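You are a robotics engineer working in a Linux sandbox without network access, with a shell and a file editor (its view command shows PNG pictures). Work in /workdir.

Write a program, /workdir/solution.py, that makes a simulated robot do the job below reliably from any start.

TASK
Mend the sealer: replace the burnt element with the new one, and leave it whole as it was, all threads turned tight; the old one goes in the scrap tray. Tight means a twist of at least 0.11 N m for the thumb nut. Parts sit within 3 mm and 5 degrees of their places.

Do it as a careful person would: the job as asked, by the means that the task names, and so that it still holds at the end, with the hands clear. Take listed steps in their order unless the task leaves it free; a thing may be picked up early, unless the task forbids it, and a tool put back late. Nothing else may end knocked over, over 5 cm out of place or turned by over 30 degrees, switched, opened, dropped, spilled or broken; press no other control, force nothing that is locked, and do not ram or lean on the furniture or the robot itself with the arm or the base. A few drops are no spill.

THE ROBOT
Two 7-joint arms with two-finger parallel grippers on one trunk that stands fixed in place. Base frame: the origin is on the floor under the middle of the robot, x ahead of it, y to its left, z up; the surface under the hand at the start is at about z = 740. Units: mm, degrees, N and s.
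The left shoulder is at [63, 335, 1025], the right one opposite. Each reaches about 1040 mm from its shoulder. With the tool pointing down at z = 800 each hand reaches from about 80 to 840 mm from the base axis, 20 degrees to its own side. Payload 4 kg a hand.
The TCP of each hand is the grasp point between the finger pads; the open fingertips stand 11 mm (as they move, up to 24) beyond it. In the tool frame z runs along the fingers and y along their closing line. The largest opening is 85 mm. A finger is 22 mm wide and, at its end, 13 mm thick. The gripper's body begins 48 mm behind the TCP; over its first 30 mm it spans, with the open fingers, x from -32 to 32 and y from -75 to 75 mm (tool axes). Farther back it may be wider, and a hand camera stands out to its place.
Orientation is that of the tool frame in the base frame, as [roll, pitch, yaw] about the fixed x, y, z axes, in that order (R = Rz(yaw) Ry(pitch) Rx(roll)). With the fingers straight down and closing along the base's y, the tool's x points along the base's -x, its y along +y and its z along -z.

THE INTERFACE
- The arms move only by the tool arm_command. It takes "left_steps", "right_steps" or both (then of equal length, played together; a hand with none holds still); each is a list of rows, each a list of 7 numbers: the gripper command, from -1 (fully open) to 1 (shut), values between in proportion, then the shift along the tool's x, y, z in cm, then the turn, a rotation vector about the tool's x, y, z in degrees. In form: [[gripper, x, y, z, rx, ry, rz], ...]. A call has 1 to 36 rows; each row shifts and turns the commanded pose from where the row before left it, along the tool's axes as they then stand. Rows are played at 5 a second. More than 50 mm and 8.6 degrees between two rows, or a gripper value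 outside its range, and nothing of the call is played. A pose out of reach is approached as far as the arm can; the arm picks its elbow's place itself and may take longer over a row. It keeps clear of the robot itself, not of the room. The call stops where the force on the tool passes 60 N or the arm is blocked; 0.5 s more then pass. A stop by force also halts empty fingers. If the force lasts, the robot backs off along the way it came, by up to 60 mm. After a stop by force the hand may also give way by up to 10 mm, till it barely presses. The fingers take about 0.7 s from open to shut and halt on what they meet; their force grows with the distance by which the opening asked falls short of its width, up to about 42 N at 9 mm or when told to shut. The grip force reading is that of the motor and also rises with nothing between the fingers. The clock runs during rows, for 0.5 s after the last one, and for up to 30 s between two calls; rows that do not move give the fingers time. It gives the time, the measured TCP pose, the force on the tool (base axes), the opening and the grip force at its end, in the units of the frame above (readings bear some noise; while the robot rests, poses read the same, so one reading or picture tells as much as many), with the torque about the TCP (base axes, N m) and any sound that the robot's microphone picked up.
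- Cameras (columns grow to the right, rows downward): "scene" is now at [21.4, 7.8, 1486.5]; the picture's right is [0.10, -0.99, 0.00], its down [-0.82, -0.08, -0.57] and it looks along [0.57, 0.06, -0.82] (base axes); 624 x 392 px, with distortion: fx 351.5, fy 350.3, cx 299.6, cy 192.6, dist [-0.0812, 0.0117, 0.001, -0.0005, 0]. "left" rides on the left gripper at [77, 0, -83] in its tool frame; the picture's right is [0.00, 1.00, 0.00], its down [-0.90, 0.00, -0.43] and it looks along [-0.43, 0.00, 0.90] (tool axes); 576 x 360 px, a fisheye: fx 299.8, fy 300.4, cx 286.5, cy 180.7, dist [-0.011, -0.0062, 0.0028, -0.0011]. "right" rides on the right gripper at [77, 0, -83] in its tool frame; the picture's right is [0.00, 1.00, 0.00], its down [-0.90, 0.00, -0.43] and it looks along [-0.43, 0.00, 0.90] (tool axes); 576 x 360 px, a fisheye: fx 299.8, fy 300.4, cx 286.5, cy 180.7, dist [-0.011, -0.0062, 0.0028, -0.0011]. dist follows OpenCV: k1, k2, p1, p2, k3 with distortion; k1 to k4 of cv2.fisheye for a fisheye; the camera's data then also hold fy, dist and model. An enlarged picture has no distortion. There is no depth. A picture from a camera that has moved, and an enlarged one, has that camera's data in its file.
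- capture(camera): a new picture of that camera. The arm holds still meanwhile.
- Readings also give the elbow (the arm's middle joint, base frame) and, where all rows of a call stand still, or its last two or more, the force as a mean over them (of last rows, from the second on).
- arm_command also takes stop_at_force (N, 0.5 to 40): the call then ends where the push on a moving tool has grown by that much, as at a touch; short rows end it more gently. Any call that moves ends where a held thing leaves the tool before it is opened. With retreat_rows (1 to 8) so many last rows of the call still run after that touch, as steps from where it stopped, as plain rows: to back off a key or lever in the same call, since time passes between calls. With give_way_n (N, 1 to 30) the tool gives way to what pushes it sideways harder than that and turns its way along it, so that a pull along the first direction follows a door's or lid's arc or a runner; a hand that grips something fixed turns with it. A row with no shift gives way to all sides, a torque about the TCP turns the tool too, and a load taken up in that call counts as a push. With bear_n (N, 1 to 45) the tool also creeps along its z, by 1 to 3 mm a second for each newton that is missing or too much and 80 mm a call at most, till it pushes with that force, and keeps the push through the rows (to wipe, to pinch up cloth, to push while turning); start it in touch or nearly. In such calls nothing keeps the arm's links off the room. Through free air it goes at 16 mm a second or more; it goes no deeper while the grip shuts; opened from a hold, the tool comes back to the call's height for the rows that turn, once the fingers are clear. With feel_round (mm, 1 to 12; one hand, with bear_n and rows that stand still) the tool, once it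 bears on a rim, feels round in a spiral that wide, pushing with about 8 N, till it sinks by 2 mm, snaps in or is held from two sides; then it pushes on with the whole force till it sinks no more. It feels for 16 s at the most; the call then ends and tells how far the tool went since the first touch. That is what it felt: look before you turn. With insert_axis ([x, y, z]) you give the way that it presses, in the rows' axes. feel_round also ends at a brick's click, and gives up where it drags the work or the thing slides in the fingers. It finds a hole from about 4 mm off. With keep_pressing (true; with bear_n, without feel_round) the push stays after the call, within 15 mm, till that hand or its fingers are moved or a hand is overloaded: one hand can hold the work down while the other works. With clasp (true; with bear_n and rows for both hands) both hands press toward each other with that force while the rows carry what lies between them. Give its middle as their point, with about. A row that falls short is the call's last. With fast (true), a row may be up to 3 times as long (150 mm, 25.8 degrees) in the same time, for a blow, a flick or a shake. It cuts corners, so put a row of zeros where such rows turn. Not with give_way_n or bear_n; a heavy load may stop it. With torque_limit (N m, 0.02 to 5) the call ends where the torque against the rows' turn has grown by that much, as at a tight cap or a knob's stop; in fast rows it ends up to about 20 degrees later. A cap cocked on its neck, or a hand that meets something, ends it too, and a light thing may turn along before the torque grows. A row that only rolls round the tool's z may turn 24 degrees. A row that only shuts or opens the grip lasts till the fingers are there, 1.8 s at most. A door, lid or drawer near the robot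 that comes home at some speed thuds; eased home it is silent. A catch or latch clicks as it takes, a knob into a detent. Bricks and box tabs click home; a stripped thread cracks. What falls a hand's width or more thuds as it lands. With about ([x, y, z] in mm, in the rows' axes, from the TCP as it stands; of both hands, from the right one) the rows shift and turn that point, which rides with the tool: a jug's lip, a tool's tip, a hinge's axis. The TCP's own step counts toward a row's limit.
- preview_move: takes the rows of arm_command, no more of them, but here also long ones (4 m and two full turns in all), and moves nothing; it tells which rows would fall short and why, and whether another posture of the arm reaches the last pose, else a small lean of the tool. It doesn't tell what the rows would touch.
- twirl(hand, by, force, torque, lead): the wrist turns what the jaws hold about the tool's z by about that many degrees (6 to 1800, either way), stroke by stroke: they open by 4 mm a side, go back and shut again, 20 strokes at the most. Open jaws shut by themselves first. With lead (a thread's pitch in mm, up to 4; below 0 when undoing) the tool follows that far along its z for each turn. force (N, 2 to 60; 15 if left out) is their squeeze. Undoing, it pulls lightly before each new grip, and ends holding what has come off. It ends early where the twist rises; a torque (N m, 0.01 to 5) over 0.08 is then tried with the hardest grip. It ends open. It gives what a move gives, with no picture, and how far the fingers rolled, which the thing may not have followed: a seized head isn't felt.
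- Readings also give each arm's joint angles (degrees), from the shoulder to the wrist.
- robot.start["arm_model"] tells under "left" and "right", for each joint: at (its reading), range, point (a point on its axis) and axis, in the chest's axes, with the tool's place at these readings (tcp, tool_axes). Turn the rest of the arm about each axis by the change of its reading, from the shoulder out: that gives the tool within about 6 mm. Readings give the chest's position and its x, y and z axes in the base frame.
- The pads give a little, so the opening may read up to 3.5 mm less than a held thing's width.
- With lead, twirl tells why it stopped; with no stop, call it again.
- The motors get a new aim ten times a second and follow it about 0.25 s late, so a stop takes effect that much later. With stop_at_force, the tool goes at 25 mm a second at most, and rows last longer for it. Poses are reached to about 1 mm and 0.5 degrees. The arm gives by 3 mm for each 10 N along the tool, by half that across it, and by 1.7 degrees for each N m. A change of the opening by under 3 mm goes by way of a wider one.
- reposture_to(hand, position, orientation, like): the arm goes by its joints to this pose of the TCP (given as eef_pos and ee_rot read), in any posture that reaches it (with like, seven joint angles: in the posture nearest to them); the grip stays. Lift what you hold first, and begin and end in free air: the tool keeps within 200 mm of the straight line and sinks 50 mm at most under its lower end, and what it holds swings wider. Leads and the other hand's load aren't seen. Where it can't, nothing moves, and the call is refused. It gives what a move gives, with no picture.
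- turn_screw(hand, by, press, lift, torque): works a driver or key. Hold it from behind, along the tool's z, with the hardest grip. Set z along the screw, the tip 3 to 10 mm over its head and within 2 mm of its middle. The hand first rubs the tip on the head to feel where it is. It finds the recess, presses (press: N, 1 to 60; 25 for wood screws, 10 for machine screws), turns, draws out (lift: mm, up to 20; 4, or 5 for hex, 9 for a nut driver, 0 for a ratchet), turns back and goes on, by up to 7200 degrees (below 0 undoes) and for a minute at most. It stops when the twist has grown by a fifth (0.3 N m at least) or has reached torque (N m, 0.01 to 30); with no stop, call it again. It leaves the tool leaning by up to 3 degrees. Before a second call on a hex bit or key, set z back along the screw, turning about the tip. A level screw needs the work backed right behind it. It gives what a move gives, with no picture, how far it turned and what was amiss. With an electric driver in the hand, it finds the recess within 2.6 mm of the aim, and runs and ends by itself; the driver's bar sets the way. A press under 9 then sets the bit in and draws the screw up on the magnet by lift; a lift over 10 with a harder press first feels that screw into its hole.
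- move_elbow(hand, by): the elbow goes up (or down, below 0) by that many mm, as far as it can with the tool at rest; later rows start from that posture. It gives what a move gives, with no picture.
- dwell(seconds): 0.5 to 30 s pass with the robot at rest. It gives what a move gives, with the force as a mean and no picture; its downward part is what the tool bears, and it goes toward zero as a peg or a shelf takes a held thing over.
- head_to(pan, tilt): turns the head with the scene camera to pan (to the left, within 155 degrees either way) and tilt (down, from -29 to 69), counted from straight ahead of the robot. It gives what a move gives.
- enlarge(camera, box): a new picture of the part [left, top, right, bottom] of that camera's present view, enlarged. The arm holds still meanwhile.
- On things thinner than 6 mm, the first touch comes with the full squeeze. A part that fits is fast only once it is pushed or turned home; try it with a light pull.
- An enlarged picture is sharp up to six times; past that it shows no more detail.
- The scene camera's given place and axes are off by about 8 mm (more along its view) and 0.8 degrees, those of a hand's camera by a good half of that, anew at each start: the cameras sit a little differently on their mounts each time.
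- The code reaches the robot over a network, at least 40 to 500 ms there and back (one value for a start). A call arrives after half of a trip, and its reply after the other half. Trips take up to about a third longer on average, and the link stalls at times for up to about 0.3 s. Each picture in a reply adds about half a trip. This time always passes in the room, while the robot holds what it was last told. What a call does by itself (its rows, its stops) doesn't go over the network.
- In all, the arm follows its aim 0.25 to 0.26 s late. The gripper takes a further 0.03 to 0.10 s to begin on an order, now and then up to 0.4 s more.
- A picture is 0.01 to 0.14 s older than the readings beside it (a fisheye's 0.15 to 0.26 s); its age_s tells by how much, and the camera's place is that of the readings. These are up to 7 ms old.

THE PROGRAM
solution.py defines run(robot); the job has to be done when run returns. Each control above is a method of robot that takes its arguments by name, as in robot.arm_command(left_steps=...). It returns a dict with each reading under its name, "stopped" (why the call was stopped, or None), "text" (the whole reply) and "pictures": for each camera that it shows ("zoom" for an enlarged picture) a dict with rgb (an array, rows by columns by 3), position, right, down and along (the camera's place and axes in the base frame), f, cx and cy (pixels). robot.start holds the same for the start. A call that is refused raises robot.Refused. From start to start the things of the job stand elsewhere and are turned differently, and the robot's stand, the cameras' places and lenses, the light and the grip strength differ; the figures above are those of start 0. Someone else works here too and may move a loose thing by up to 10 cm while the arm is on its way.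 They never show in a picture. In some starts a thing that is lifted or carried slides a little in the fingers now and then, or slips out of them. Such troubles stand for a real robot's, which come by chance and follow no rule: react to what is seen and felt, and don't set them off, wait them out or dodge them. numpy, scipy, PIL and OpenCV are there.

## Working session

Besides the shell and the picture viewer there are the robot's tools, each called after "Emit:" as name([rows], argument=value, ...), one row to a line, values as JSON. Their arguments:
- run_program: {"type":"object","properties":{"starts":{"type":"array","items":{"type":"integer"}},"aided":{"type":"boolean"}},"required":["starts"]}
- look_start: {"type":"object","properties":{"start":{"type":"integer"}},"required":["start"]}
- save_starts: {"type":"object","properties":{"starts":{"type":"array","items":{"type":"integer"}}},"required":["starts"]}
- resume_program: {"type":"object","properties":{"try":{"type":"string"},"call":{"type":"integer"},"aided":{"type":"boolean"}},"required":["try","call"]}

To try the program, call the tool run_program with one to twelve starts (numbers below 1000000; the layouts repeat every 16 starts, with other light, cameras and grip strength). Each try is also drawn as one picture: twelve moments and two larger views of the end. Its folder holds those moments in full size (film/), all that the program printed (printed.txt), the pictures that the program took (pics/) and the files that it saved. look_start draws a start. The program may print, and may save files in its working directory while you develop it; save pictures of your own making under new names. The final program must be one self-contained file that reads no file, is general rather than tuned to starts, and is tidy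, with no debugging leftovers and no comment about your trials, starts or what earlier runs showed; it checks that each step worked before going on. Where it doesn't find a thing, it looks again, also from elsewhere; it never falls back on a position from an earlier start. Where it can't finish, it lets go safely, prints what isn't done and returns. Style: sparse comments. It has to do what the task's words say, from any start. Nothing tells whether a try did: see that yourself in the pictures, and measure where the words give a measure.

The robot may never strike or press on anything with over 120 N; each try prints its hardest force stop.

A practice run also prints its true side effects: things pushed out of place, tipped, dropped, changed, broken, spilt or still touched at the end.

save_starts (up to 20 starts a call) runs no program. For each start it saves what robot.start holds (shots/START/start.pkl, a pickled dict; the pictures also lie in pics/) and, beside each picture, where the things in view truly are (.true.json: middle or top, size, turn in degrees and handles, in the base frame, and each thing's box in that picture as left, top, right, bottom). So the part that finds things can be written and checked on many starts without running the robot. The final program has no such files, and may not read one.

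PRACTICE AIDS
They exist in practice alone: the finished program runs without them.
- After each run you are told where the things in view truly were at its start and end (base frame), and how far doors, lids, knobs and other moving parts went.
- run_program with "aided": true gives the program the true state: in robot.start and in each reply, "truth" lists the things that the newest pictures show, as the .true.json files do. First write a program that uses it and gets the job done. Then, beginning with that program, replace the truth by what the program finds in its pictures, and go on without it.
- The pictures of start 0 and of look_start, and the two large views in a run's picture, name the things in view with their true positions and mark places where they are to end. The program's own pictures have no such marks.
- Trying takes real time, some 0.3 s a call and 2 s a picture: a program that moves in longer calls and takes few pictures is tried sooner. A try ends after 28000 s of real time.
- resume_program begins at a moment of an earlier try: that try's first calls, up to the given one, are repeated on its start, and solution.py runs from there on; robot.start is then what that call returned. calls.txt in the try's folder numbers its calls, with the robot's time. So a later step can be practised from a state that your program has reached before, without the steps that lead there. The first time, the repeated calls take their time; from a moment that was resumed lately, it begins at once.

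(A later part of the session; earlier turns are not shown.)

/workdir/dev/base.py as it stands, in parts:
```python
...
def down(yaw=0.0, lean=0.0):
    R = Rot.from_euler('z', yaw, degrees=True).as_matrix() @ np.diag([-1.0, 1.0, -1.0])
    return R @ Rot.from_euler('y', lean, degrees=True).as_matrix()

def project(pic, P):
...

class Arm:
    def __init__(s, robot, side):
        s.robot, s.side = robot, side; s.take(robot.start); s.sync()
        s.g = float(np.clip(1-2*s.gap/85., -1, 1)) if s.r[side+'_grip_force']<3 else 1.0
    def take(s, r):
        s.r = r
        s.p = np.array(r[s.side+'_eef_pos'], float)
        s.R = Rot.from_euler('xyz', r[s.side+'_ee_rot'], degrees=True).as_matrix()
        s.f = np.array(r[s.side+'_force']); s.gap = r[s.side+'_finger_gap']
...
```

View /tmp/a.png

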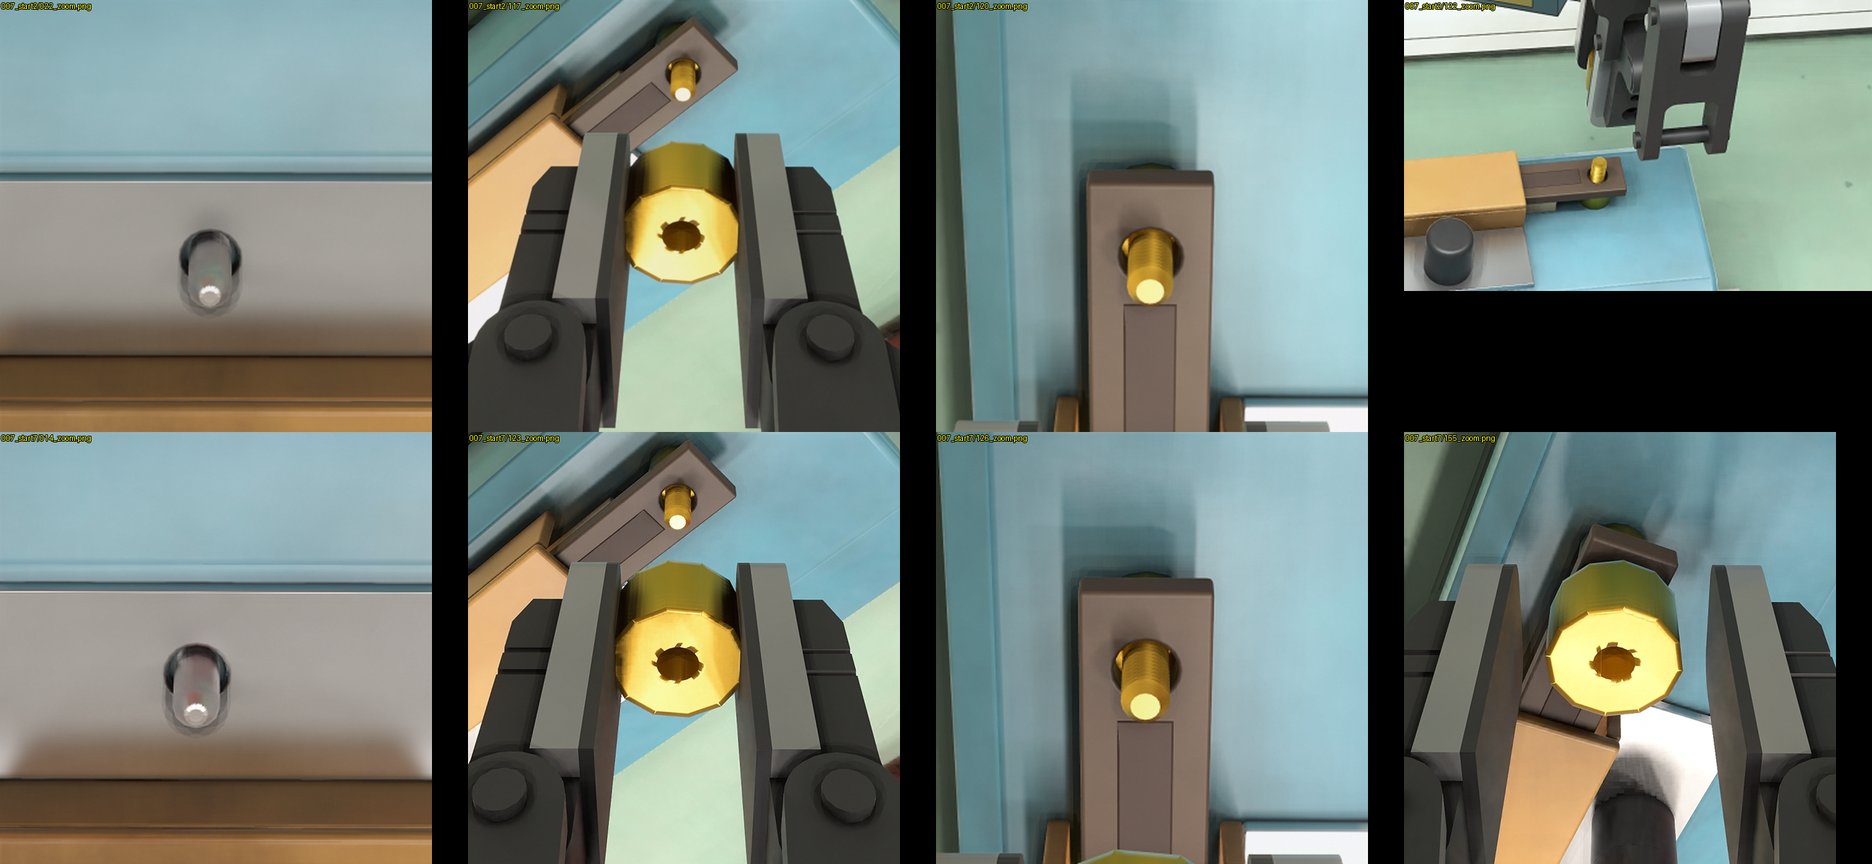

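```bash
cd /workdir; python3 - <<'EOF'
s=open('dev/base.py').read()
i=s.index('class Arm:')
open('dev/base2.py','w').write(s[:i]+'''
class Lost(Exception): pass
class Arm:
    def __init__(s, robot, side):
        s.robot, s.side = robot, side; s.take(robot.start); s.sync(); s.g=-1.0; s.yaw=0.; s.lean=0.; s.hold=False
        c=robot.start['pictures'][side]; s.cam=c
        s.mp=s.R.T@(c['position']-s.p); s.mR=s.R.T@np.stack([c['right'],c['down'],c['along']],1)
    def take(s, r):
        s.r = r
        s.p = np.array(r[s.side+'_eef_pos'], float)
        s.R = Rot.from_euler('xyz', r[s.side+'_ee_rot'], degrees=True).as_matrix()
        s.f = np.array(r[s.side+'_force']); s.gap = r[s.side+'_finger_gap']; s.tq=np.array(r[s.side+'_wrist_torque'])
        return r
    def sync(s):
        s.cp, s.cR = s.p.copy(), s.R.copy()
    def play(s, rows, **kw):
        rows=[[float(v) for v in r] for r in rows]
        for i in range(0, len(rows), 36):
            r = s.take(s.robot.arm_command(**{s.side+'_steps': rows[i:i+36]}, **kw))
            if r['stopped']: s.sync(); break
        if 'bear_n' in kw or 'give_way_n' in kw: s.sync()
        if s.hold and s.gap<5: s.show('LOST'); raise Lost()
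        return r
    def still(s,n=1): return [[s.g,0,0,0,0,0,0]]*n
    def go(s, p, yaw=None, lean=0., step=40, rest=1, free=True, **kw):
        p=np.asarray(p,float); yaw=s.yaw if yaw is None else yaw
        n=max(1,int(np.ceil(max(np.linalg.norm(p-s.cp)/step,np.hypot(yaw-s.yaw,lean-s.lean)/7.5))))
        rows=[]; q,Q=s.cp,s.cR
        for t in np.arange(1,n+1)/n:
            q2=s.cp+(p-s.cp)*t; Q2=down(s.yaw+(yaw-s.yaw)*t,s.lean+(lean-s.lean)*t)
            rows.append([s.g,*(Q.T@(q2-q)/10),*Rot.from_matrix(Q.T@Q2).as_rotvec(degrees=True)]); q,Q=q2,Q2
        s.cp,s.cR,s.yaw,s.lean=q,Q,yaw,lean
        r=s.play(rows+s.still(rest),**kw)
        if 'reach' in r['text']: s.show('REACH')
        if free and not r['stopped']:
            s.cp=s.cp+0.4*(s.p-s.cp); s.cR=Rot.from_rotvec(0.4*Rot.from_matrix(s.R@s.cR.T).as_rotvec()).as_matrix()@s.cR
        return r
    def fine(s, p, yaw=None, tol=0.5, n=8, step=15):
        for i in range(n):
            s.go(p,yaw,step=step); e=p-s.p
            if np.hypot(*e[:2])<tol and abs(e[2])<2*tol: break
        return i
    def grip(s, gap, n=1):
        s.g = float(np.clip(1-2*gap/85., -1, 1)); s.hold=False
        return s.play(s.still(n))
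    def show(s, tag=''):
        extra=[l[:60] for l in s.r['text'].split('\\n') if not l.startswith(('left','right_','t:','chest','head','right joints'))]
        print(tag, 't', s.r['t'], s.p, s.r[s.side+'_ee_rot'], 'F', s.f, 'Tz', s.tq[2], 'gap', s.gap, 'gf', s.r[s.side+'_grip_force'], 'j7',s.r[s.side+'_joint angles'][6], extra)
    def view(s):
        A=s.R@s.mR; return dict(s.cam,position=s.p+s.R@s.mp,right=A[:,0],down=A[:,1],along=A[:,2])
    def zoom(s,P,tag,margin=25):
        uv=project(s.view(),P); lo=np.maximum(uv.min(0)-margin,0); hi=np.minimum(uv.max(0)+margin,[576,360])
        return s.log(s.robot.enlarge(camera=s.side,box=[int(v) for v in (*lo,*hi)]),'zoom',tag)
    def shot(s,tag): return s.log(s.robot.capture(camera=s.side),s.side,tag)
    def log(s,r,key,tag):
        import pickle
        s.n=getattr(s,'n',0)+1; s.truth=r.get('truth')
        pic=dict(r['pictures'][key]); pic['rgb']=cv2.imencode('.png',pic['rgb'])[1]
        pickle.dump(dict(pic=pic,p=s.p,R=s.R,gap=s.gap,truth=s.truth,tag=tag),open('v%03d_%s.pkl'%(s.n,tag),'wb'))
        return r['pictures'][key]
''')
EOF
cat dev/base2.py > solution.py; cat >> solution.py <<'EOF'

def run(robot):
    np.set_printoptions(precision=1,suppress=True,linewidth=200)
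    L, R = Arm(robot,'left'), Arm(robot,'right')
    C=np.array([t for t in robot.start['truth'] if t['name']=='burnt element'][0]['centre'])*[1,1,0]; V=lambda x,y,z: C+[x,y,z]
    L.go([150,560,1150],80)
    G=lambda gap: 1-2*gap/85
    def find(name,near):
        c=[t for t in R.truth if t['name']==name and 'centre' in t]
        t=min(c,key=lambda t:np.linalg.norm(np.array(t['centre'])-near)); return np.array(t['centre']),t
    def held(tag): R.zoom([R.p+R.R@[0,0,16]],tag,45)
    def heldlong(tag): R.zoom([R.p+R.R@[0,0,22],R.p+R.R@[88,0,22]],tag,15)
    def up(z): R.go([*R.cp[:2],z],step=15)
    def over(p,yaw,z): R.go([*p[:2],z],yaw)
    def grab(p,yaw):
        R.go(p+[0,0,14],yaw,step=15); R.fine(p,yaw,step=5); R.grip(0,2); R.hold=True
    def setdown(p,yaw,zt,tag):
        over(p,yaw,R.cp[2]); R.go([*p[:2],zt+8],step=20); (heldlong if tag in('cover','elem') else held)('held_'+tag)
        R.go([*p[:2],zt-5],step=2,stop_at_force=3,free=False); R.show('down '+tag); R.grip(R.gap+14); up(zt+45)
    def job():
        R.go([400,-100,1100],0); R.shot('over'); robot.capture(camera='scene')
        box=[V(x,y,z) for x in(-40,15) for y in(-118,118) for z in (800,825)]
        for k,(p,yaw,lean) in enumerate([(V(-30,0,910),0,0),(V(-40,-20,900),-60,20),(V(-70,-30,930),-180,15),(V(-20,-10,930),-270,0),(V(-30,0,900),-110,-20)]):
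            R.go(p,yaw,lean); R.zoom(box,'cal%d'%k,12)
        R.grip(34)
        spots=[V(-110,-50,0),V(-110,10,0)]; nspots=[V(-110,-110,0),V(-110,70,0)]; cspot=V(-50,-265,0)
        for k,y in enumerate((-50,50)):
            over(V(-25,y,0),0,870); R.zoom([V(-25,y,810)],'clip_on',40); grab(V(-25,y,828.5),0); held('grip_clip')
            R.go(R.cp+[0,0,20],step=3); held('held_clip'); setdown(spots[k],0,767.5,'clip'); R.zoom([spots[k]+[0,0,749]],'clip_table',40); R.grip(34); up(870)
        R.grip(40); over(V(-30,0,0),0,900); over(V(0,0,0),-270,900); R.zoom([V(x,y,805) for x in (-35,12) for y in (-78,78)],'cover_on',12)
        grab(V(-0.5,0,827.5),-270); heldlong('grip_cover'); R.go(R.cp+[0,0,32],step=5); heldlong('held_cover')
        setdown(cspot,-270,769.5,'cover'); up(870); R.shot('over2')
        for k,y in enumerate((-104,104)):
            R.grip(32); over(V(0,y,0),-270,880); R.zoom([V(0,y,818)],'nut_on',40); R.go(V(0,y,850),step=15); R.fine(V(0,y,836.5),step=5); R.go(V(0,y,836.5),-315); o=G(28); a=22.5; worst=0
            for i in range(34):
                rows=[[1,0,0,0,0,0,0]]+[[1,0,0,0,0,0,-a]]*4+[[1,0,0,-0.3,0,0,0]]+[[1,0,0,0,0,0,0]]*2
                if i: rows=[[1,0,0,0.3-0.02,0,0,0],[1,0,0,0,0,0,0],[o,0,0,0,0,0,0]]+[[o,0,0,0,0,0,a]]*4+[[o,0,0,0,0,0,0]]+rows
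                R.play(rows); worst=max(worst,np.hypot(*R.f[:2]))
                if R.r['stopped']: R.show('STOP')
                if R.f[2]>-2.5:
                    R.play([[1,0,0,-0.3,0,0,0]]+[[1,0,0,0,0,0,0]]*2)
                    if R.f[2]>-2.5: break
                    R.play([[1,0,0,0.3,0,0,0]])
            R.show('off %d worst %.1f'%(i,worst)); R.g=1; R.yaw=-225; R.sync(); R.hold=True; held('grip_nut'); up(862); held('held_nut')
            setdown(nspots[k],-225,766.5,'nut'); R.zoom([nspots[k]+[0,0,749]],'nut_table',40); up(880)
        R.grip(30); over(V(0,-10,0),-270,930); R.zoom([V(0,-115,808),V(0,115,808)],'old_on',15)
        grab(V(0,-26,825),-270); R.show('old'); heldlong('grip_old'); R.go(R.cp+[0,0,25],step=4); heldlong('held_old')
        R.shot('totray'); T,_=find('scrap tray',V(-200,-145,750)); setdown(T+[0,-26,0],-270,769,'elem'); R.grip(30); up(950); R.shot('over3')
        over(V(-20,-10,0),-270,930); R.zoom(box,'bare',12)
        over(V(-199,175,0),-270,930);over(V(-199,175,0),-270,880); R.shot('new0'); N,t=find('new element',V(-199,185,756)); print(t)
        yaw=-270+(t['yaw']+90); ax=down(yaw)[:,0]
        over(N+10*ax,yaw,880); R.zoom([N-115*ax,N+115*ax],'new1',15); N,t=find('new element',N); print(t)
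        grab(N+26*ax+[0,0,17],yaw); R.show('new'); heldlong('grip_new'); up(855); heldlong('held_new')
        over(V(-60,-26,0),-270,855); over(V(0,-26,0),-270,855); R.fine(V(0,-26,843)); heldlong('place_new'); R.shot('place_new_raw')
        R.go(V(0,-26,820),step=1,stop_at_force=4,free=False); R.show('new down'); heldlong('seated_new'); R.grip(28); up(900); over(V(0,-10,0),-270,930); R.zoom(box,'new_on',12); print(find('new element',C)[1])
        for k,y in enumerate((-104,104)):
            R.grip(34); over(nspots[k],-270,880); R.go([*nspots[k][:2],810]); R.zoom([nspots[k]+[0,0,749]],'nut_table',40); P,t=find('thumb nut',nspots[k]+[0,0,748]); print(t)
            grab(P*[1,1,0]+[0,0,767],-270); held('grip_nut'); up(860); over(V(0,y,0),-225,860); R.fine(V(0,y,849)); held('place_nut')
            R.go(V(0,y,833),step=1,stop_at_force=3,free=False); R.show('nut touch')
            R.play(R.still(5),bear_n=8,feel_round=3); R.show('feel')
            R.play([[1,0,0,0.2,0,0,0]]+[[1,0,0,0.005,0,0,22.5]]*4+R.still(1)+[[1,0,0,-0.6,0,0,0]]+R.still(2)); R.show('pull'); R.play([[1,0,0,0.4,0,0,0]]); R.hold=False
            o=G(28); c=G(15.5); a=22.5
            back=[[c,0,0,0,0,0,0],[o,0,0,0,0,0,0]]+[[o,0,0,0,0,0,-a]]*4+[[o,0,0,0,0,0,0]]
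            for i in range(34):
                R.play((back if i else back[1:])+[[c,0,0,0,0,0,0]]); R.play([[c,0,0,0.005,0,0,a]]*4,torque_limit=0.08)
                if i in(0,10): R.show('stroke %d'%i)
                if R.r['stopped']: break
            R.show('seat %d'%i); R.grip(28); R.yaw=(R.r['right_ee_rot'][2]-180)%360-360; R.sync(); R.go(R.cp,-250); R.grip(0,2)
            for i in range(14):
                R.play([[1,0,0,0,0,0,1]]*3+R.still(3)); print('tw',i,R.r['right_ee_rot'][2],R.tq[2],R.gap,'heard' in R.r['text'] and R.r['text'].split('heard')[1][:12],end=' | ')
                if R.tq[2]>0.22: break
            print(); R.grip(30); R.yaw=(R.r['right_ee_rot'][2]-180)%360-360; R.sync(); up(880)
        R.grip(40); over(cspot,-270,880); R.go([*cspot[:2],850]); R.zoom([cspot+[x,y,748] for x in (-35,12) for y in (-78,78)],'cover_table',12); P,t=find('element cover',cspot+[0,0,748]); print(t)
        yaw=-270+(t['yaw']+90); grab(P*[1,1,0]-11.5*down(yaw)[:,1]+[0,0,769.5],yaw); heldlong('grip_cover'); up(865); over(V(-0.5,0,0),-270,865); R.fine(V(-0.5,0,848)); heldlong('place_cover')
        R.go(V(-0.5,0,822),step=1,stop_at_force=4,free=False); R.show('cover down'); R.grip(36); up(900); R.zoom(box,'cover_back',12); print(find('element cover',C)[1])
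        for k,y in enumerate((-50,50)):
            R.grip(34); over(spots[k],R.yaw,880); over(spots[k],0,880); R.go([*spots[k][:2],810]); R.zoom([spots[k]+[0,0,749]],'clip_table',40); P,t=find('cover clip',spots[k]+[0,0,748]); print(t)
            grab(P*[1,1,0]+[0,0,768],0); held('grip_clip'); up(855); over(V(-25,y,0),0,855); R.fine(V(-25,y,844)); held('place_clip')
            R.go(V(-25,y,824),step=1,stop_at_force=12,free=False); R.show('clip down'); R.grip(32); up(880)
        over(V(-30,0,0),0,910); R.zoom(box,'end',12)
    try: job()
    except Lost:
        p=R.p.copy(); R.grip(85); R.go([p[0],p[1],900]); R.go([min(p[0],C[0]-60),p[1],1000]); R.shot('lost'); robot.capture(camera='scene')
        for t in R.truth:
            if t['name'] in('cover clip','thumb nut','element cover','new element','burnt element'): print(t['name'],np.array(t['centre'])-C,t['yaw'],t['tilt'])
EOF
```

```text
(no output)
```

Emit:
run_program(starts=[0,1,3,4,6,9,12,14], aided=true)

```text
start 0: the program ran to its end; ended at 532 s after 251 calls; force stops 1, the hardest at 60 N; side effects: none; picture: runs/008_start0/film.png
truly, at the start (base frame, mm): new element middle [385.0, 175.0, 756.0], turned -90.0 degrees; element cover middle [572.0, -10.0, 805.0], turned -90.0 degrees; thumb nut middle [584.0, 94.0, 818.0], turned -90.0 degrees; cover clip middle [559.0, 40.0, 810.0], turned -90.0 degrees; thumb nut middle [584.0, -114.0, 818.0], turned -90.0 degrees; cover clip middle [559.0, -60.0, 810.0], turned -90.0 degrees; burnt element middle [584.0, -10.0, 808.0], turned -90.0 degrees; scrap tray top [385.0, -155.0, 744.0], turned -90.0 degrees; scrap tray middle [385.0, -155.0, 752.0], turned -90.0 degrees
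truly, at the end (base frame, mm): new element middle [585.0, -10.0, 808.0], turned -90.0 degrees; element cover middle [523.0, -275.0, 747.0], turned -90.0 degrees; thumb nut middle [474.0, 62.0, 747.0], turned -70.0 degrees; cover clip middle [473.0, 0.0, 749.0], turned -90.0 degrees; thumb nut middle [491.0, -121.0, 747.0], turned -67.0 degrees; cover clip middle [472.0, -60.0, 749.0], turned -90.0 degrees; burnt element middle [385.0, -155.0, 746.0], turned -90.0 degrees; scrap tray top [385.0, -155.0, 744.0], turned -90.0 degrees; scrap tray middle [385.0, -155.0, 752.0], turned -90.0 degrees; leaflet middle [818.0, -108.0, 873.0], turned -100.0 degrees; chopstick bundle middle [474.0, -408.0, 752.0], turned -89.0 degrees; chopstick bundle middle [483.0, -464.0, 752.0], turned -91.0 degrees
473.4   0.2 767.7] [-180.0, 0.1, -180.0] F [ 0.4 -0.1 -0.3] Tz 0.02 gap 16.2 gf 41.9 j7 145.5 ['stopped in row 7 (right hand): the force on the tool changed']
down cover t 106.6 [ 534.6 -274.7  769.6] [-180.0, -0.1, -90.2] F [ 0.6 -0.4  0.8] Tz 0.01 gap 22.9 gf 41.7 j7 -50.2 ['stopped in row 7 (right hand): the force on the tool changed']
off 23 worst 4.7 t 260.9 [ 584.9 -113.8  847.6] [179.7, -0.2, -45.2] F [0.  0.2 0.3] Tz -0.01 gap 17.7 gf 41.7 j7 -66.7 []
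down nut t 268.5 [ 474.3 -119.5  766. ] [-179.7, 0.0, -44.9] F [ 0.1 -0.7 -0.3] Tz 0.02 gap 17.7 gf 42.0 j7 -69.8 ['stopped in row 6 (right hand): the force on the tool changed']
off 23 worst 5.1 t 423.3 [584.2  93.8 846.8] [179.8, -0.1, -45.1] F [-0.2 -0.1  0.1] Tz 0.0 gap 17.5 gf 41.5 j7 -88.4 []
down nut t 431.6 [474.4  61.  766.4] [180.0, 0.0, -44.9] F [-0.3  0.3  0.1] Tz -0.01 gap 17.5 gf 42.2 j7 -97.0 ['stopped in row 8 (right hand): the force on the tool changed']
old t 453.0 [584.4 -35.9 824.8] [180.0, 0.1, -90.0] F [-0.1 -0.2 -1.1] Tz 0.01 gap 13.9 gf 41.8 j7 -120.0 []
down elem t 463.1 [ 385.3 -180.8  768.3] [180.0, 0.1, -90.0] F [-0.3  0.8  0.5] Tz 0.02 gap 13.9 gf 41.7 j7 -116.7 ['stopped in row 7 (right hand): the force on the tool changed']
{'name': 'new element', 'centre': [385.0, 175.0, 756.0], 'size': [226.0, 14.0, 4.0], 'yaw': -90.0, 'tilt': 0, 'foot_top_z': [754.0, 758.0]}
{'name': 'new element', 'centre': [385.0, 175.0, 756.0], 'size': [226.0, 14.0, 4.0], 'yaw': -90.0, 'tilt': 0, 'foot_top_z': [754.0, 758.0]}
new t 486.6 [384.9 149.  772.7] [180.0, 0.1, -90.0] F [-0.9 -0.2  0.1] Tz -0.04 gap 14.0 gf 42.1 j7 -146.8 []
new down t 501.7 [585.  -35.9 824.6] [179.9, 0.1, -89.9] F [-1.   0.3  0.4] Tz -0.05 gap 14.0 gf 42.0 j7 -120.1 ['stopped in row 20 (right hand): the force on the tool change']
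{'name': 'new element', 'centre': [585.0, -10.0, 808.0], 'size': [226.0, 14.0, 4.0], 'yaw': -90.0, 'tilt': 0, 'foot_top_z': [806.0, 810.0]}
{'name': 'thumb nut', 'centre': [475.0, -121.0, 747.0], 'size': [19.0, 19.0, 15.0], 'yaw': -67.0, 'tilt': 0, 'foot_top_z': [740.0, 755.0]}
LOST t 526.2 [ 486.6 -120.2  859.6] [-178.5, 0.2, -90.1] F [-1.3 -0.3 -0.6] Tz 0.0 gap 0.0 gf 33.3 j7 -116.9 ['stops so far: 1, the hardest at 60 N']
new element [  1.   0. 808.] -90.0 0
element cover [ -61. -265.  747.] -90.0 0
thumb nut [-110.   72.  747.] -70.0 0
cover clip [-111.   10.  749.] -90.0 0
thumb nut [ -93. -111.  747.] -67.0 0
cover clip [-112.  -50.  749.] -90.0 0
burnt element [-199. -145.  746.] -90.0 0

start 1: the program ran to its end; ended at 526 s after 243 calls; force stops 1, the hardest at 61 N; side effects: none; picture: runs/008_start1/film.png
truly, at the start (base frame, mm): new element middle [285.0, 125.0, 756.0], turned -90.0 degrees; element cover middle [472.0, -60.0, 805.0], turned -90.0 degrees; thumb nut middle [484.0, 44.0, 818.0], turned -90.0 degrees; cover clip middle [459.0, -10.0, 810.0], turned -90.0 degrees; thumb nut middle [484.0, -164.0, 818.0], turned -90.0 degrees; cover clip middle [459.0, -110.0, 810.0], turned -90.0 degrees; burnt element middle [484.0, -60.0, 808.0], turned -90.0 degrees; scrap tray top [285.0, -205.0, 744.0], turned -90.0 degrees; scrap tray middle [285.0, -205.0, 752.0], turned -90.0 degrees; leaflet middle [674.0, -72.0, 873.0], turned -99.0 degrees
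truly, at the end (base frame, mm): new element middle [484.0, -60.0, 808.0], turned -90.0 degrees; element cover middle [423.0, -325.0, 747.0], turned -90.0 degrees; thumb nut middle [374.0, 10.0, 747.0], turned -83.0 degrees; cover clip middle [374.0, -50.0, 749.0], turned -90.0 degrees; thumb nut middle [408.0, -170.0, 748.0], turned -68.0 degrees; cover clip middle [373.0, -110.0, 749.0], turned -90.0 degrees; burnt element middle [285.0, -205.0, 746.0], turned -90.0 degrees; scrap tray top [285.0, -205.0, 744.0], turned -90.0 degrees; scrap tray middle [285.0, -205.0, 752.0], turned -90.0 degrees; leaflet middle [674.0, -72.0, 873.0], turned -99.0 degrees; chopstick bundle middle [374.0, -458.0, 752.0], turned -89.0 degrees; chopstick bundle middle [383.0, -514.0, 752.0], turned -91.0 degrees; hardboard flange middle [325.0, 440.0, 761.0], turned -90.0 degrees
[373.8 -49.8 767.5] [-180.0, 0.1, 180.0] F [-0.9  0.1  1. ] Tz -0.01 gap 16.3 gf 36.2 j7 97.4 ['stopped in row 6 (right hand): the force on the tool changed']
down cover t 103.5 [ 434.5 -325.6  769. ] [-180.0, -0.1, -90.3] F [ 0.2 -0.1 -0.1] Tz 0.01 gap 22.8 gf 36.8 j7 -69.7 ['stopped in row 7 (right hand): the force on the tool changed']
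off 23 worst 3.9 t 255.7 [ 484.2 -164.3  847.1] [179.9, 0.1, -45.2] F [-0.2  0.5 -0.3] Tz 0.04 gap 18.9 gf 37.2 j7 -76.5 []
down nut t 263.9 [ 375.1 -171.3  766.7] [-179.9, 0.0, -45.3] F [-0.2 -0.6 -0.4] Tz -0.03 gap 18.9 gf 37.1 j7 -87.1 ['stopped in row 6 (right hand): the force on the tool changed']
off 23 worst 4.2 t 414.4 [484.6  43.6 847.5] [179.7, -0.1, -45.2] F [ 0.7  0.2 -0.2] Tz 0.01 gap 18.9 gf 36.9 j7 -93.6 []
down nut t 422.5 [374.    9.7 767. ] [179.9, -0.1, -45.2] F [ 0.  -0.3  0.5] Tz 0.0 gap 18.9 gf 37.2 j7 -101.5 ['stopped in row 6 (right hand): the force on the tool changed']
old t 438.5 [483.9 -86.3 825.4] [-179.9, 0.1, -89.6] F [-1.3  0.1  0.2] Tz -0.02 gap 14.3 gf 37.5 j7 -118.3 []
down elem t 449.2 [ 285.5 -231.3  768.2] [179.9, 0.0, -90.1] F [-0.1  0.5  1.4] Tz 0.02 gap 14.3 gf 36.7 j7 -111.6 ['stopped in row 7 (right hand): the force on the tool changed']
{'name': 'new element', 'centre': [285.0, 125.0, 756.0], 'size': [226.0, 14.0, 4.0], 'yaw': -90.0, 'tilt': 0, 'foot_top_z': [754.0, 758.0]}
{'name': 'new element', 'centre': [285.0, 125.0, 756.0], 'size': [226.0, 14.0, 4.0], 'yaw': -90.0, 'tilt': 0, 'foot_top_z': [754.0, 758.0]}
new t 479.8 [285.2  98.1 772.7] [179.7, -0.1, -89.9] F [ 0.1 -0.2  0.2] Tz 0.0 gap 14.1 gf 35.9 j7 -152.7 []
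new down t 495.0 [483.9 -86.8 824.4] [179.9, -0.2, -90.0] F [-0.4  0.3  0.1] Tz 0.0 gap 14.1 gf 36.8 j7 -121.2 ['stopped in row 22 (right hand): the force on the tool change']
{'name': 'new element', 'centre': [484.0, -60.0, 808.0], 'size': [226.0, 14.0, 4.0], 'yaw': -90.0, 'tilt': 0, 'foot_top_z': [806.0, 810.0]}
{'name': 'thumb nut', 'centre': [375.0, -171.0, 747.0], 'size': [19.0, 19.0, 15.0], 'yaw': -82.0, 'tilt': 0, 'foot_top_z': [740.0, 755.0]}
LOST t 520.2 [ 375.3 -171.6  859.8] [179.5, 0.1, -90.0] F [0.6 0.6 0.2] Tz 0.0 gap 0.1 gf 29.7 j7 -116.5 ['stops so far: 1, the hardest at 61 N']
new element [  0.   0. 808.] -90.0 0
element cover [ -61. -265.  747.] -90.0 0
thumb nut [-110.   70.  747.] -83.0 0
cover clip [-110.   10.  749.] -90.0 0
thumb nut [ -76. -110.  748.] -68.0 11
cover clip [-111.  -50.  749.] -90.0 0
burnt element [-199. -145.  746.] -90.0 0

start 3: the program crashed; ended at 25 s after 16 calls; force stops 0; side effects: none; picture: runs/008_start3/film.png
truly, at the start (base frame, mm): new element middle [435.0, 225.0, 756.0], turned -90.0 degrees; element cover middle [622.0, 40.0, 805.0], turned -90.0 degrees; thumb nut middle [634.0, 144.0, 818.0], turned -90.0 degrees; cover clip middle [609.0, 90.0, 810.0], turned -90.0 degrees; thumb nut middle [634.0, -64.0, 818.0], turned -90.0 degrees; cover clip middle [609.0, -10.0, 810.0], turned -90.0 degrees; burnt element middle [634.0, 40.0, 808.0], turned -90.0 degrees; scrap tray top [435.0, -105.0, 744.0], turned -90.0 degrees; scrap tray middle [435.0, -105.0, 752.0], turned -90.0 degrees
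truly, at the end (base frame, mm): new element middle [435.0, 225.0, 756.0], turned -90.0 degrees; element cover middle [622.0, 40.0, 805.0], turned -90.0 degrees; thumb nut middle [634.0, 144.0, 818.0], turned -90.0 degrees; cover clip middle [609.0, 90.0, 810.0], turned -90.0 degrees; thumb nut middle [634.0, -64.0, 818.0], turned -90.0 degrees; cover clip middle [609.0, -10.0, 810.0], turned -90.0 degrees; burnt element middle [634.0, 40.0, 808.0], turned -90.0 degrees; scrap tray top [435.0, -105.0, 744.0], turned -90.0 degrees; leaflet middle [789.0, -42.0, 873.0], turned -86.0 degrees; scrap tray middle [435.0, -105.0, 752.0], turned -90.0 degrees; chopstick bundle middle [524.0, -358.0, 752.0], turned -89.0 degrees
REACH t 23.2 [607.4  35.2 912.7] [-180.0, 11.3, 1.2] F [-0.4  0.3  0. ] Tz -0.03 gap 85.0 gf 0.1 j7 -30.8 ['right hand out of reach, approached as far as the arm can: r']
Traceback (most recent call last):
  File "solution.py", line 163, in run
    try: job()
         ~~~^^
  File "solution.py", line 110, in job
    over(V(-25,y,0),0,870); R.zoom([V(-25,y,810)],'clip_on',40); grab(V(-25,y,828.5),0); held('grip_clip')
    ~~~~^^^^^^^^^^^^^^^^^^
  File "solution.py", line 96, in over
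    def over(p,yaw,z): R.go([*p[:2],z],yaw)
                       ~~~~^^^^^^^^^^^^^^^^
  File "solution.py", line 55, in go
    r=s.play(rows+s.still(rest),**kw)
  File "solution.py", line 41, in play
    r = s.take(s.robot.arm_command(**{s.side+'_steps': rows[i:i+36]}, **kw))
               ~~~~~~~~~~~~~~~~~~~^^^^^^^^^^^^^^^^^^^^^^^^^^^^^^^^^^^^^^^^^
Refused: row 1 steps farther than a row can; nothing moved

start 4: the program ran to its end; ended at 472 s after 236 calls; force stops 0; side effects: none; picture: runs/008_start4/film.png
truly, at the start (base frame, mm): new element middle [435.0, 75.0, 756.0], turned -90.0 degrees; element cover middle [622.0, -110.0, 805.0], turned -90.0 degrees; thumb nut middle [634.0, -6.0, 818.0], turned -90.0 degrees; cover clip middle [609.0, -60.0, 810.0], turned -90.0 degrees; thumb nut middle [634.0, -214.0, 818.0], turned -90.0 degrees; cover clip middle [609.0, -160.0, 810.0], turned -90.0 degrees; burnt element middle [634.0, -110.0, 808.0], turned -90.0 degrees; scrap tray top [435.0, -255.0, 744.0], turned -90.0 degrees
truly, at the end (base frame, mm): new element middle [635.0, -109.0, 808.0], turned -90.0 degrees; element cover middle [573.0, -375.0, 747.0], turned -90.0 degrees; thumb nut middle [525.0, -40.0, 747.0], turned 4.0 degrees; cover clip middle [525.0, -100.0, 749.0], turned -90.0 degrees; thumb nut middle [550.0, -221.0, 747.0], turned -65.0 degrees; cover clip middle [524.0, -160.0, 749.0], turned -90.0 degrees; burnt element middle [424.0, -256.0, 746.0], turned -88.0 degrees; scrap tray top [422.0, -256.0, 744.0], turned -88.0 degrees; scrap tray middle [422.0, -256.0, 752.0], turned -88.0 degrees; chopstick bundle middle [524.0, -508.0, 752.0], turned -89.0 degrees; leaflet middle [872.0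, -91.0, 873.0], turned -101.0 degrees; chopstick bundle middle [533.0, -564.0, 752.0], turned -91.0 degrees
.0, -0.2, -180.0] F [ 0.1 -1.3 -0.2] Tz -0.01 gap 15.9 gf 32.5 j7 151.8 ['stopped in row 7 (right hand): the force on the tool changed']
down cover t 92.1 [ 585.  -374.8  769.1] [179.9, 0.1, -90.2] F [-0.7  0.2  1.2] Tz 0.01 gap 22.8 gf 32.0 j7 -46.9 ['stopped in row 6 (right hand): the force on the tool changed']
off 23 worst 5.2 t 226.5 [ 633.7 -214.   846.5] [180.0, -0.3, -45.0] F [ 0.1 -0.2  0.1] Tz 0.0 gap 19.0 gf 32.0 j7 -59.2 []
down nut t 233.2 [ 524.2 -220.3  765.7] [-179.7, 0.1, -45.0] F [0.3 0.9 0.2] Tz 0.03 gap 19.0 gf 32.2 j7 -62.1 ['stopped in row 7 (right hand): the force on the tool changed']
off 24 worst 4.1 t 380.0 [634.6  -5.7 847.3] [179.9, 0.0, -45.0] F [-0.2  0.1 -0.7] Tz 0.0 gap 18.9 gf 31.3 j7 -80.0 []
down nut t 386.4 [524.9 -40.  766.2] [179.9, 0.0, -45.0] F [ 0.3 -0.5 -0.3] Tz 0.01 gap 18.9 gf 31.2 j7 -87.0 ['stopped in row 6 (right hand): the force on the tool changed']
old t 401.3 [ 633.9 -136.1  824.7] [-179.6, 0.0, -90.1] F [0.6 0.4 0.1] Tz -0.03 gap 14.0 gf 31.8 j7 -110.2 []
down elem t 409.6 [ 435.6 -280.8  768.3] [-179.8, -0.1, -90.1] F [-0.1 -0.4  0.2] Tz -0.03 gap 14.0 gf 31.8 j7 -100.4 ['stopped in row 7 (right hand): the force on the tool changed']
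{'name': 'new element', 'centre': [435.0, 75.0, 756.0], 'size': [226.0, 14.0, 4.0], 'yaw': -90.0, 'tilt': 0, 'foot_top_z': [754.0, 758.0]}
{'name': 'new element', 'centre': [435.0, 75.0, 756.0], 'size': [226.0, 14.0, 4.0], 'yaw': -90.0, 'tilt': 0, 'foot_top_z': [754.0, 758.0]}
new t 434.7 [435.2  48.4 772.1] [-179.6, 0.0, -90.1] F [-0.5  0.2 -0.1] Tz 0.0 gap 13.9 gf 31.5 j7 -138.1 []
new down t 447.4 [ 634.6 -135.4  824.1] [180.0, 0.0, -90.0] F [ 0.4 -0.3  0.5] Tz -0.01 gap 13.9 gf 31.5 j7 -110.5 ['stopped in row 23 (right hand): the force on the tool change']
{'name': 'new element', 'centre': [635.0, -109.0, 808.0], 'size': [226.0, 14.0, 4.0], 'yaw': -90.0, 'tilt': 0, 'foot_top_z': [806.0, 810.0]}
{'name': 'thumb nut', 'centre': [524.0, -220.0, 747.0], 'size': [19.0, 19.0, 15.0], 'yaw': -82.0, 'tilt': 0, 'foot_top_z': [740.0, 755.0]}
LOST t 467.6 [ 526.2 -219.4  779.2] [176.2, -0.2, -90.1] F [ 0.3  0.2 -0.5] Tz 0.02 gap 0.0 gf 25.5 j7 -105.2 ['stopped in row 4 (right hand): the held thing left the tool;']
new element [  1.   1. 808.] -90.0 0
element cover [ -61. -265.  747.] -90.0 0
thumb nut [-109.   70.  747.] 4.0 0
cover clip [-109.   10.  749.] -90.0 0
thumb nut [ -84. -111.  747.] -65.0 0
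cover clip [-110.  -50.  749.] -90.0 0
burnt element [-210. -146.  746.] -88.0 0

start 6: the program ran to its end; ended at 107 s after 75 calls; force stops 0; side effects: none; picture: runs/008_start6/film.png
truly, at the start (base frame, mm): new element middle [335.0, 225.0, 756.0], turned -90.0 degrees; element cover middle [522.0, 40.0, 805.0], turned -90.0 degrees; thumb nut middle [534.0, 144.0, 818.0], turned -90.0 degrees; cover clip middle [509.0, 90.0, 810.0], turned -90.0 degrees; thumb nut middle [534.0, -64.0, 818.0], turned -90.0 degrees; cover clip middle [509.0, -10.0, 810.0], turned -90.0 degrees; burnt element middle [534.0, 40.0, 808.0], turned -90.0 degrees; scrap tray top [335.0, -105.0, 744.0], turned -90.0 degrees; scrap tray middle [335.0, -105.0, 752.0], turned -90.0 degrees; chopstick bundle middle [424.0, -358.0, 752.0], turned -89.0 degrees; leaflet middle [776.0, -7.0, 873.0], turned -102.0 degrees
truly, at the end (base frame, mm): new element middle [335.0, 225.0, 756.0], turned -90.0 degrees; element cover middle [522.0, 40.0, 805.0], turned -90.0 degrees; thumb nut middle [534.0, 144.0, 818.0], turned -90.0 degrees; cover clip middle [426.0, 49.0, 749.0], turned -69.0 degrees; thumb nut middle [534.0, -64.0, 818.0], turned -90.0 degrees; cover clip middle [424.0, -10.0, 749.0], turned -90.0 degrees; burnt element middle [534.0, 40.0, 808.0], turned -90.0 degrees; scrap tray top [335.0, -105.0, 744.0], turned -90.0 degrees; scrap tray middle [335.0, -105.0, 752.0], turned -90.0 degrees; leaflet middle [776.0, -7.0, 873.0], turned -102.0 degrees; hardboard flange middle [375.0, 540.0, 761.0], turned -90.0 degrees
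down clip t 51.4 [423.6 -10.2 767.9] [179.9, -0.2, -179.9] F [-0.4 -0.3  0. ] Tz 0.0 gap 16.2 gf 42.5 j7 128.1 ['stopped in row 7 (right hand): the force on the tool changed']
down clip t 73.4 [426.1  48.5 765. ] [-179.9, -0.1, -179.7] F [ 0.5 -0.2  0.5] Tz -0.01 gap 15.6 gf 42.4 j7 124.1 ['stopped in row 8 (right hand): the force on the tool changed']
LOST t 101.7 [533.3  39.3 858.2] [-179.7, -0.2, -90.3] F [-0.9 -0.6  0. ] Tz 0.0 gap 0.0 gf 31.9 j7 -104.1 ['stopped in row 8 (right hand): the held thing left the tool;']
new element [-199.  185.  756.] -90.0 0
element cover [-12.   0. 805.] -90.0 0
thumb nut [  0. 104. 818.] -90.0 0
cover clip [-108.    9.  749.] -69.0 0
thumb nut [   0. -104.  818.] -90.0 0
cover clip [-110.  -50.  749.] -90.0 0
burnt element [  0.   0. 808.] -90.0 0

start 9: the program ran to its end; ended at 858 s after 418 calls; force stops 1, the hardest at 62 N; side effects: none; picture: runs/008_start9/film.png
truly, at the start (base frame, mm): new element middle [285.0, 125.0, 756.0], turned -90.0 degrees; element cover middle [472.0, -60.0, 805.0], turned -90.0 degrees; thumb nut middle [484.0, 44.0, 818.0], turned -90.0 degrees; cover clip middle [459.0, -10.0, 810.0], turned -90.0 degrees; thumb nut middle [484.0, -164.0, 818.0], turned -90.0 degrees; cover clip middle [459.0, -110.0, 810.0], turned -90.0 degrees; burnt element middle [484.0, -60.0, 808.0], turned -90.0 degrees; scrap tray top [285.0, -205.0, 744.0], turned -90.0 degrees; scrap tray middle [285.0, -205.0, 752.0], turned -90.0 degrees
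truly, at the end (base frame, mm): new element middle [483.0, -59.0, 808.0], turned -90.0 degrees; element cover middle [472.0, -61.0, 805.0], turned -90.0 degrees; thumb nut middle [461.0, 61.0, 807.0], turned -91.0 degrees; cover clip middle [459.0, -10.0, 810.0], turned -90.0 degrees; thumb nut middle [484.0, -164.0, 818.0], turned 14.0 degrees; cover clip middle [459.0, -110.0, 810.0], turned -90.0 degrees; burnt element middle [286.0, -205.0, 746.0], turned -90.0 degrees; scrap tray top [285.0, -205.0, 744.0], turned -90.0 degrees; leaflet middle [706.0, -47.0, 873.0], turned -95.0 degrees; scrap tray middle [285.0, -205.0, 752.0], turned -90.0 degrees; chopstick bundle middle [374.0, -458.0, 752.0], turned -89.0 degrees; hardboard flange middle [325.0, 440.0, 761.0], turned -90.0 degrees
.7] [178.7, 0.0, -45.0] F [-2.  -1.9  1. ] Tz -0.02 gap 17.6 gf 42.7 j7 -85.6 ['stops so far: 2, the hardest at 62 N', 'stopped in row 4 (right hand): the force on the tool changed']
feel t 721.1 [472.9  37.5 844.5] [179.5, -0.2, -44.5] F [-0.7 -2.9  8.2] Tz 0.04 gap 17.6 gf 42.5 j7 -85.3 ['the right tool went since the first touch: [-5.3, 0.9, -1.3]', 'stops so far: 2, the hardest at 62 N']
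pull t 723.9 [471.9  38.2 844. ] [179.8, -0.8, -135.4] F [-0.9  0.   4.6] Tz -0.02 gap 17.6 gf 42.8 j7 -139.9 ['stops so far: 2, the hardest at 62 N']
stroke 0 t 729.2 [477.7  44.  839.1] [-179.3, 0.5, -66.3] F [ 2.4 -0.1 -0.7] Tz 0.01 gap 15.8 gf 1.2 j7 -97.6 ['stops so far: 2, the hardest at 62 N', 'stopped in row 2 (right hand): the torque grew by the amount']
seat 0 t 729.2 [477.7  44.  839.1] [-179.3, 0.5, -66.3] F [ 2.4 -0.1 -0.7] Tz 0.01 gap 15.8 gf 1.2 j7 -97.6 ['stops so far: 2, the hardest at 62 N', 'stopped in row 2 (right hand): the torque grew by the amount']
tw 0 -73.0 0.14 4.2 False | tw 1 -75.9 0.17 4.2 False | tw 2 -78.7 0.15 4.2 False | tw 3 -81.9 0.17 4.2 False | tw 4 -84.7 0.1 4.2 False | tw 5 -87.8 0.15 4.2 False | tw 6 -91.0 0.19 4.2 False | tw 7 -94.0 0.16 4.2 False | tw 8 -96.9 0.12 4.2 False | tw 9 -100.0 0.12 4.2 False | tw 10 -103.0 0.11 4.2 False | tw 11 -105.9 0.12 4.2 False | tw 12 -108.8 0.19 4.2 False | tw 13 -111.8 0.16 4.2 False | 
{'name': 'element cover', 'centre': [423.0, -324.0, 747.0], 'size': [156.0, 46.0, 15.0], 'yaw': -90.0, 'tilt': 0, 'foot_top_z': [740.0, 755.0]}
cover down t 790.4 [483.8 -60.1 828.3] [-179.9, 0.3, -89.9] F [-0.6  0.5  0.3] Tz -0.02 gap 22.9 gf 42.3 j7 -105.5 ['stops so far: 2, the hardest at 62 N', 'stopped in row 24 (right hand): the force on the tool change']
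{'name': 'element cover', 'centre': [472.0, -61.0, 805.0], 'size': [156.0, 46.0, 15.0], 'yaw': -90.0, 'tilt': 0, 'foot_top_z': [798.0, 813.0]}
{'name': 'cover clip', 'centre': [374.0, -109.0, 749.0], 'size': [16.0, 16.0, 18.0], 'yaw': -90.0, 'tilt': 0, 'foot_top_z': [740.0, 758.0]}
clip down t 824.5 [ 458.9 -109.8  829.1] [-179.7, 0.5, 179.9] F [-0.1 -3.1  8.9] Tz -0.01 gap 16.1 gf 42.4 j7 120.7 ['heard: snap', 'stops so far: 2, the hardest at 62 N']
{'name': 'cover clip', 'centre': [373.0, -50.0, 749.0], 'size': [16.0, 16.0, 18.0], 'yaw': -90.0, 'tilt': 0, 'foot_top_z': [740.0, 758.0]}
clip down t 852.7 [459.1 -10.2 828.9] [-180.0, 0.3, 180.0] F [-1.7 -2.5  9.9] Tz 0.0 gap 16.2 gf 43.1 j7 113.9 ['heard: snap', 'stops so far: 2, the hardest at 62 N']

start 12: the program crashed; ended at 31 s after 16 calls; force stops 0; side effects: none; picture: runs/008_start12/film.png
truly, at the start (base frame, mm): new element middle [435.0, 175.0, 756.0], turned -90.0 degrees; element cover middle [622.0, -10.0, 805.0], turned -90.0 degrees; thumb nut middle [634.0, 94.0, 818.0], turned -90.0 degrees; cover clip middle [609.0, 40.0, 810.0], turned -90.0 degrees; thumb nut middle [634.0, -114.0, 818.0], turned -90.0 degrees; cover clip middle [609.0, -60.0, 810.0], turned -90.0 degrees; burnt element middle [634.0, -10.0, 808.0], turned -90.0 degrees; scrap tray top [435.0, -155.0, 744.0], turned -90.0 degrees; scrap tray middle [435.0, -155.0, 752.0], turned -90.0 degrees
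truly, at the end (base frame, mm): new element middle [435.0, 175.0, 756.0], turned -90.0 degrees; element cover middle [622.0, -10.0, 805.0], turned -90.0 degrees; thumb nut middle [634.0, 94.0, 818.0], turned -90.0 degrees; cover clip middle [609.0, 40.0, 810.0], turned -90.0 degrees; thumb nut middle [634.0, -114.0, 818.0], turned -90.0 degrees; cover clip middle [609.0, -60.0, 810.0], turned -90.0 degrees; burnt element middle [634.0, -10.0, 808.0], turned -90.0 degrees; scrap tray top [435.0, -155.0, 744.0], turned -90.0 degrees; leaflet middle [791.0, -44.0, 873.0], turned -83.0 degrees; scrap tray middle [435.0, -155.0, 752.0], turned -90.0 degrees; chopstick bundle middle [524.0, -408.0, 752.0], turned -89.0 degrees
REACH t 28.3 [606.2 -11.7 902.5] [179.9, 15.5, 41.1] F [-0.8 -0.2  0.5] Tz -0.02 gap 85.2 gf 0.1 j7 9.8 ['right hand out of reach, approached as far as the arm can: r']
Traceback (most recent call last):
  File "solution.py", line 163, in run
    try: job()
         ~~~^^
  File "solution.py", line 110, in job
    over(V(-25,y,0),0,870); R.zoom([V(-25,y,810)],'clip_on',40); grab(V(-25,y,828.5),0); held('grip_clip')
    ~~~~^^^^^^^^^^^^^^^^^^
  File "solution.py", line 96, in over
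    def over(p,yaw,z): R.go([*p[:2],z],yaw)
                       ~~~~^^^^^^^^^^^^^^^^
  File "solution.py", line 55, in go
    r=s.play(rows+s.still(rest),**kw)
  File "solution.py", line 41, in play
    r = s.take(s.robot.arm_command(**{s.side+'_steps': rows[i:i+36]}, **kw))
               ~~~~~~~~~~~~~~~~~~~^^^^^^^^^^^^^^^^^^^^^^^^^^^^^^^^^^^^^^^^^
Refused: row 1 steps farther than a row can; nothing moved

start 14: the program crashed; ended at 28 s after 16 calls; force stops 0; side effects: none; picture: runs/008_start14/film.png
truly, at the start (base frame, mm): new element middle [385.0, 275.0, 756.0], turned -90.0 degrees; element cover middle [572.0, 90.0, 805.0], turned -90.0 degrees; thumb nut middle [584.0, 194.0, 818.0], turned -90.0 degrees; cover clip middle [559.0, 140.0, 810.0], turned -90.0 degrees; thumb nut middle [584.0, -14.0, 818.0], turned -90.0 degrees; cover clip middle [559.0, 40.0, 810.0], turned -90.0 degrees; burnt element middle [584.0, 90.0, 808.0], turned -90.0 degrees; scrap tray top [385.0, -55.0, 744.0], turned -90.0 degrees; scrap tray middle [385.0, -55.0, 752.0], turned -90.0 degrees; chopstick bundle middle [474.0, -308.0, 752.0], turned -89.0 degrees
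truly, at the end (base frame, mm): new element middle [385.0, 275.0, 756.0], turned -90.0 degrees; element cover middle [572.0, 90.0, 805.0], turned -90.0 degrees; thumb nut middle [584.0, 194.0, 818.0], turned -90.0 degrees; cover clip middle [559.0, 140.0, 810.0], turned -90.0 degrees; thumb nut middle [584.0, -14.0, 818.0], turned -90.0 degrees; cover clip middle [559.0, 40.0, 810.0], turned -90.0 degrees; burnt element middle [584.0, 90.0, 808.0], turned -90.0 degrees; scrap tray top [385.0, -55.0, 744.0], turned -90.0 degrees; scrap tray middle [385.0, -55.0, 752.0], turned -90.0 degrees; leaflet middle [847.0, 105.0, 873.0], turned -87.0 degrees; chopstick bundle middle [474.0, -308.0, 752.0], turned -89.0 degrees
REACH t 26.4 [555.   85.6 907.6] [-179.8, 13.1, 19.1] F [-0.7 -0.9  0.2] Tz -0.01 gap 85.5 gf 0.1 j7 -20.1 ['right hand out of reach, approached as far as the arm can: r']
Traceback (most recent call last):
  File "solution.py", line 163, in run
    try: job()
         ~~~^^
  File "solution.py", line 110, in job
    over(V(-25,y,0),0,870); R.zoom([V(-25,y,810)],'clip_on',40); grab(V(-25,y,828.5),0); held('grip_clip')
    ~~~~^^^^^^^^^^^^^^^^^^
  File "solution.py", line 96, in over
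    def over(p,yaw,z): R.go([*p[:2],z],yaw)
                       ~~~~^^^^^^^^^^^^^^^^
  File "solution.py", line 55, in go
    r=s.play(rows+s.still(rest),**kw)
  File "solution.py", line 41, in play
    r = s.take(s.robot.arm_command(**{s.side+'_steps': rows[i:i+36]}, **kw))
               ~~~~~~~~~~~~~~~~~~~^^^^^^^^^^^^^^^^^^^^^^^^^^^^^^^^^^^^^^^^^
Refused: row 1 steps farther than a row can; nothing moved
```

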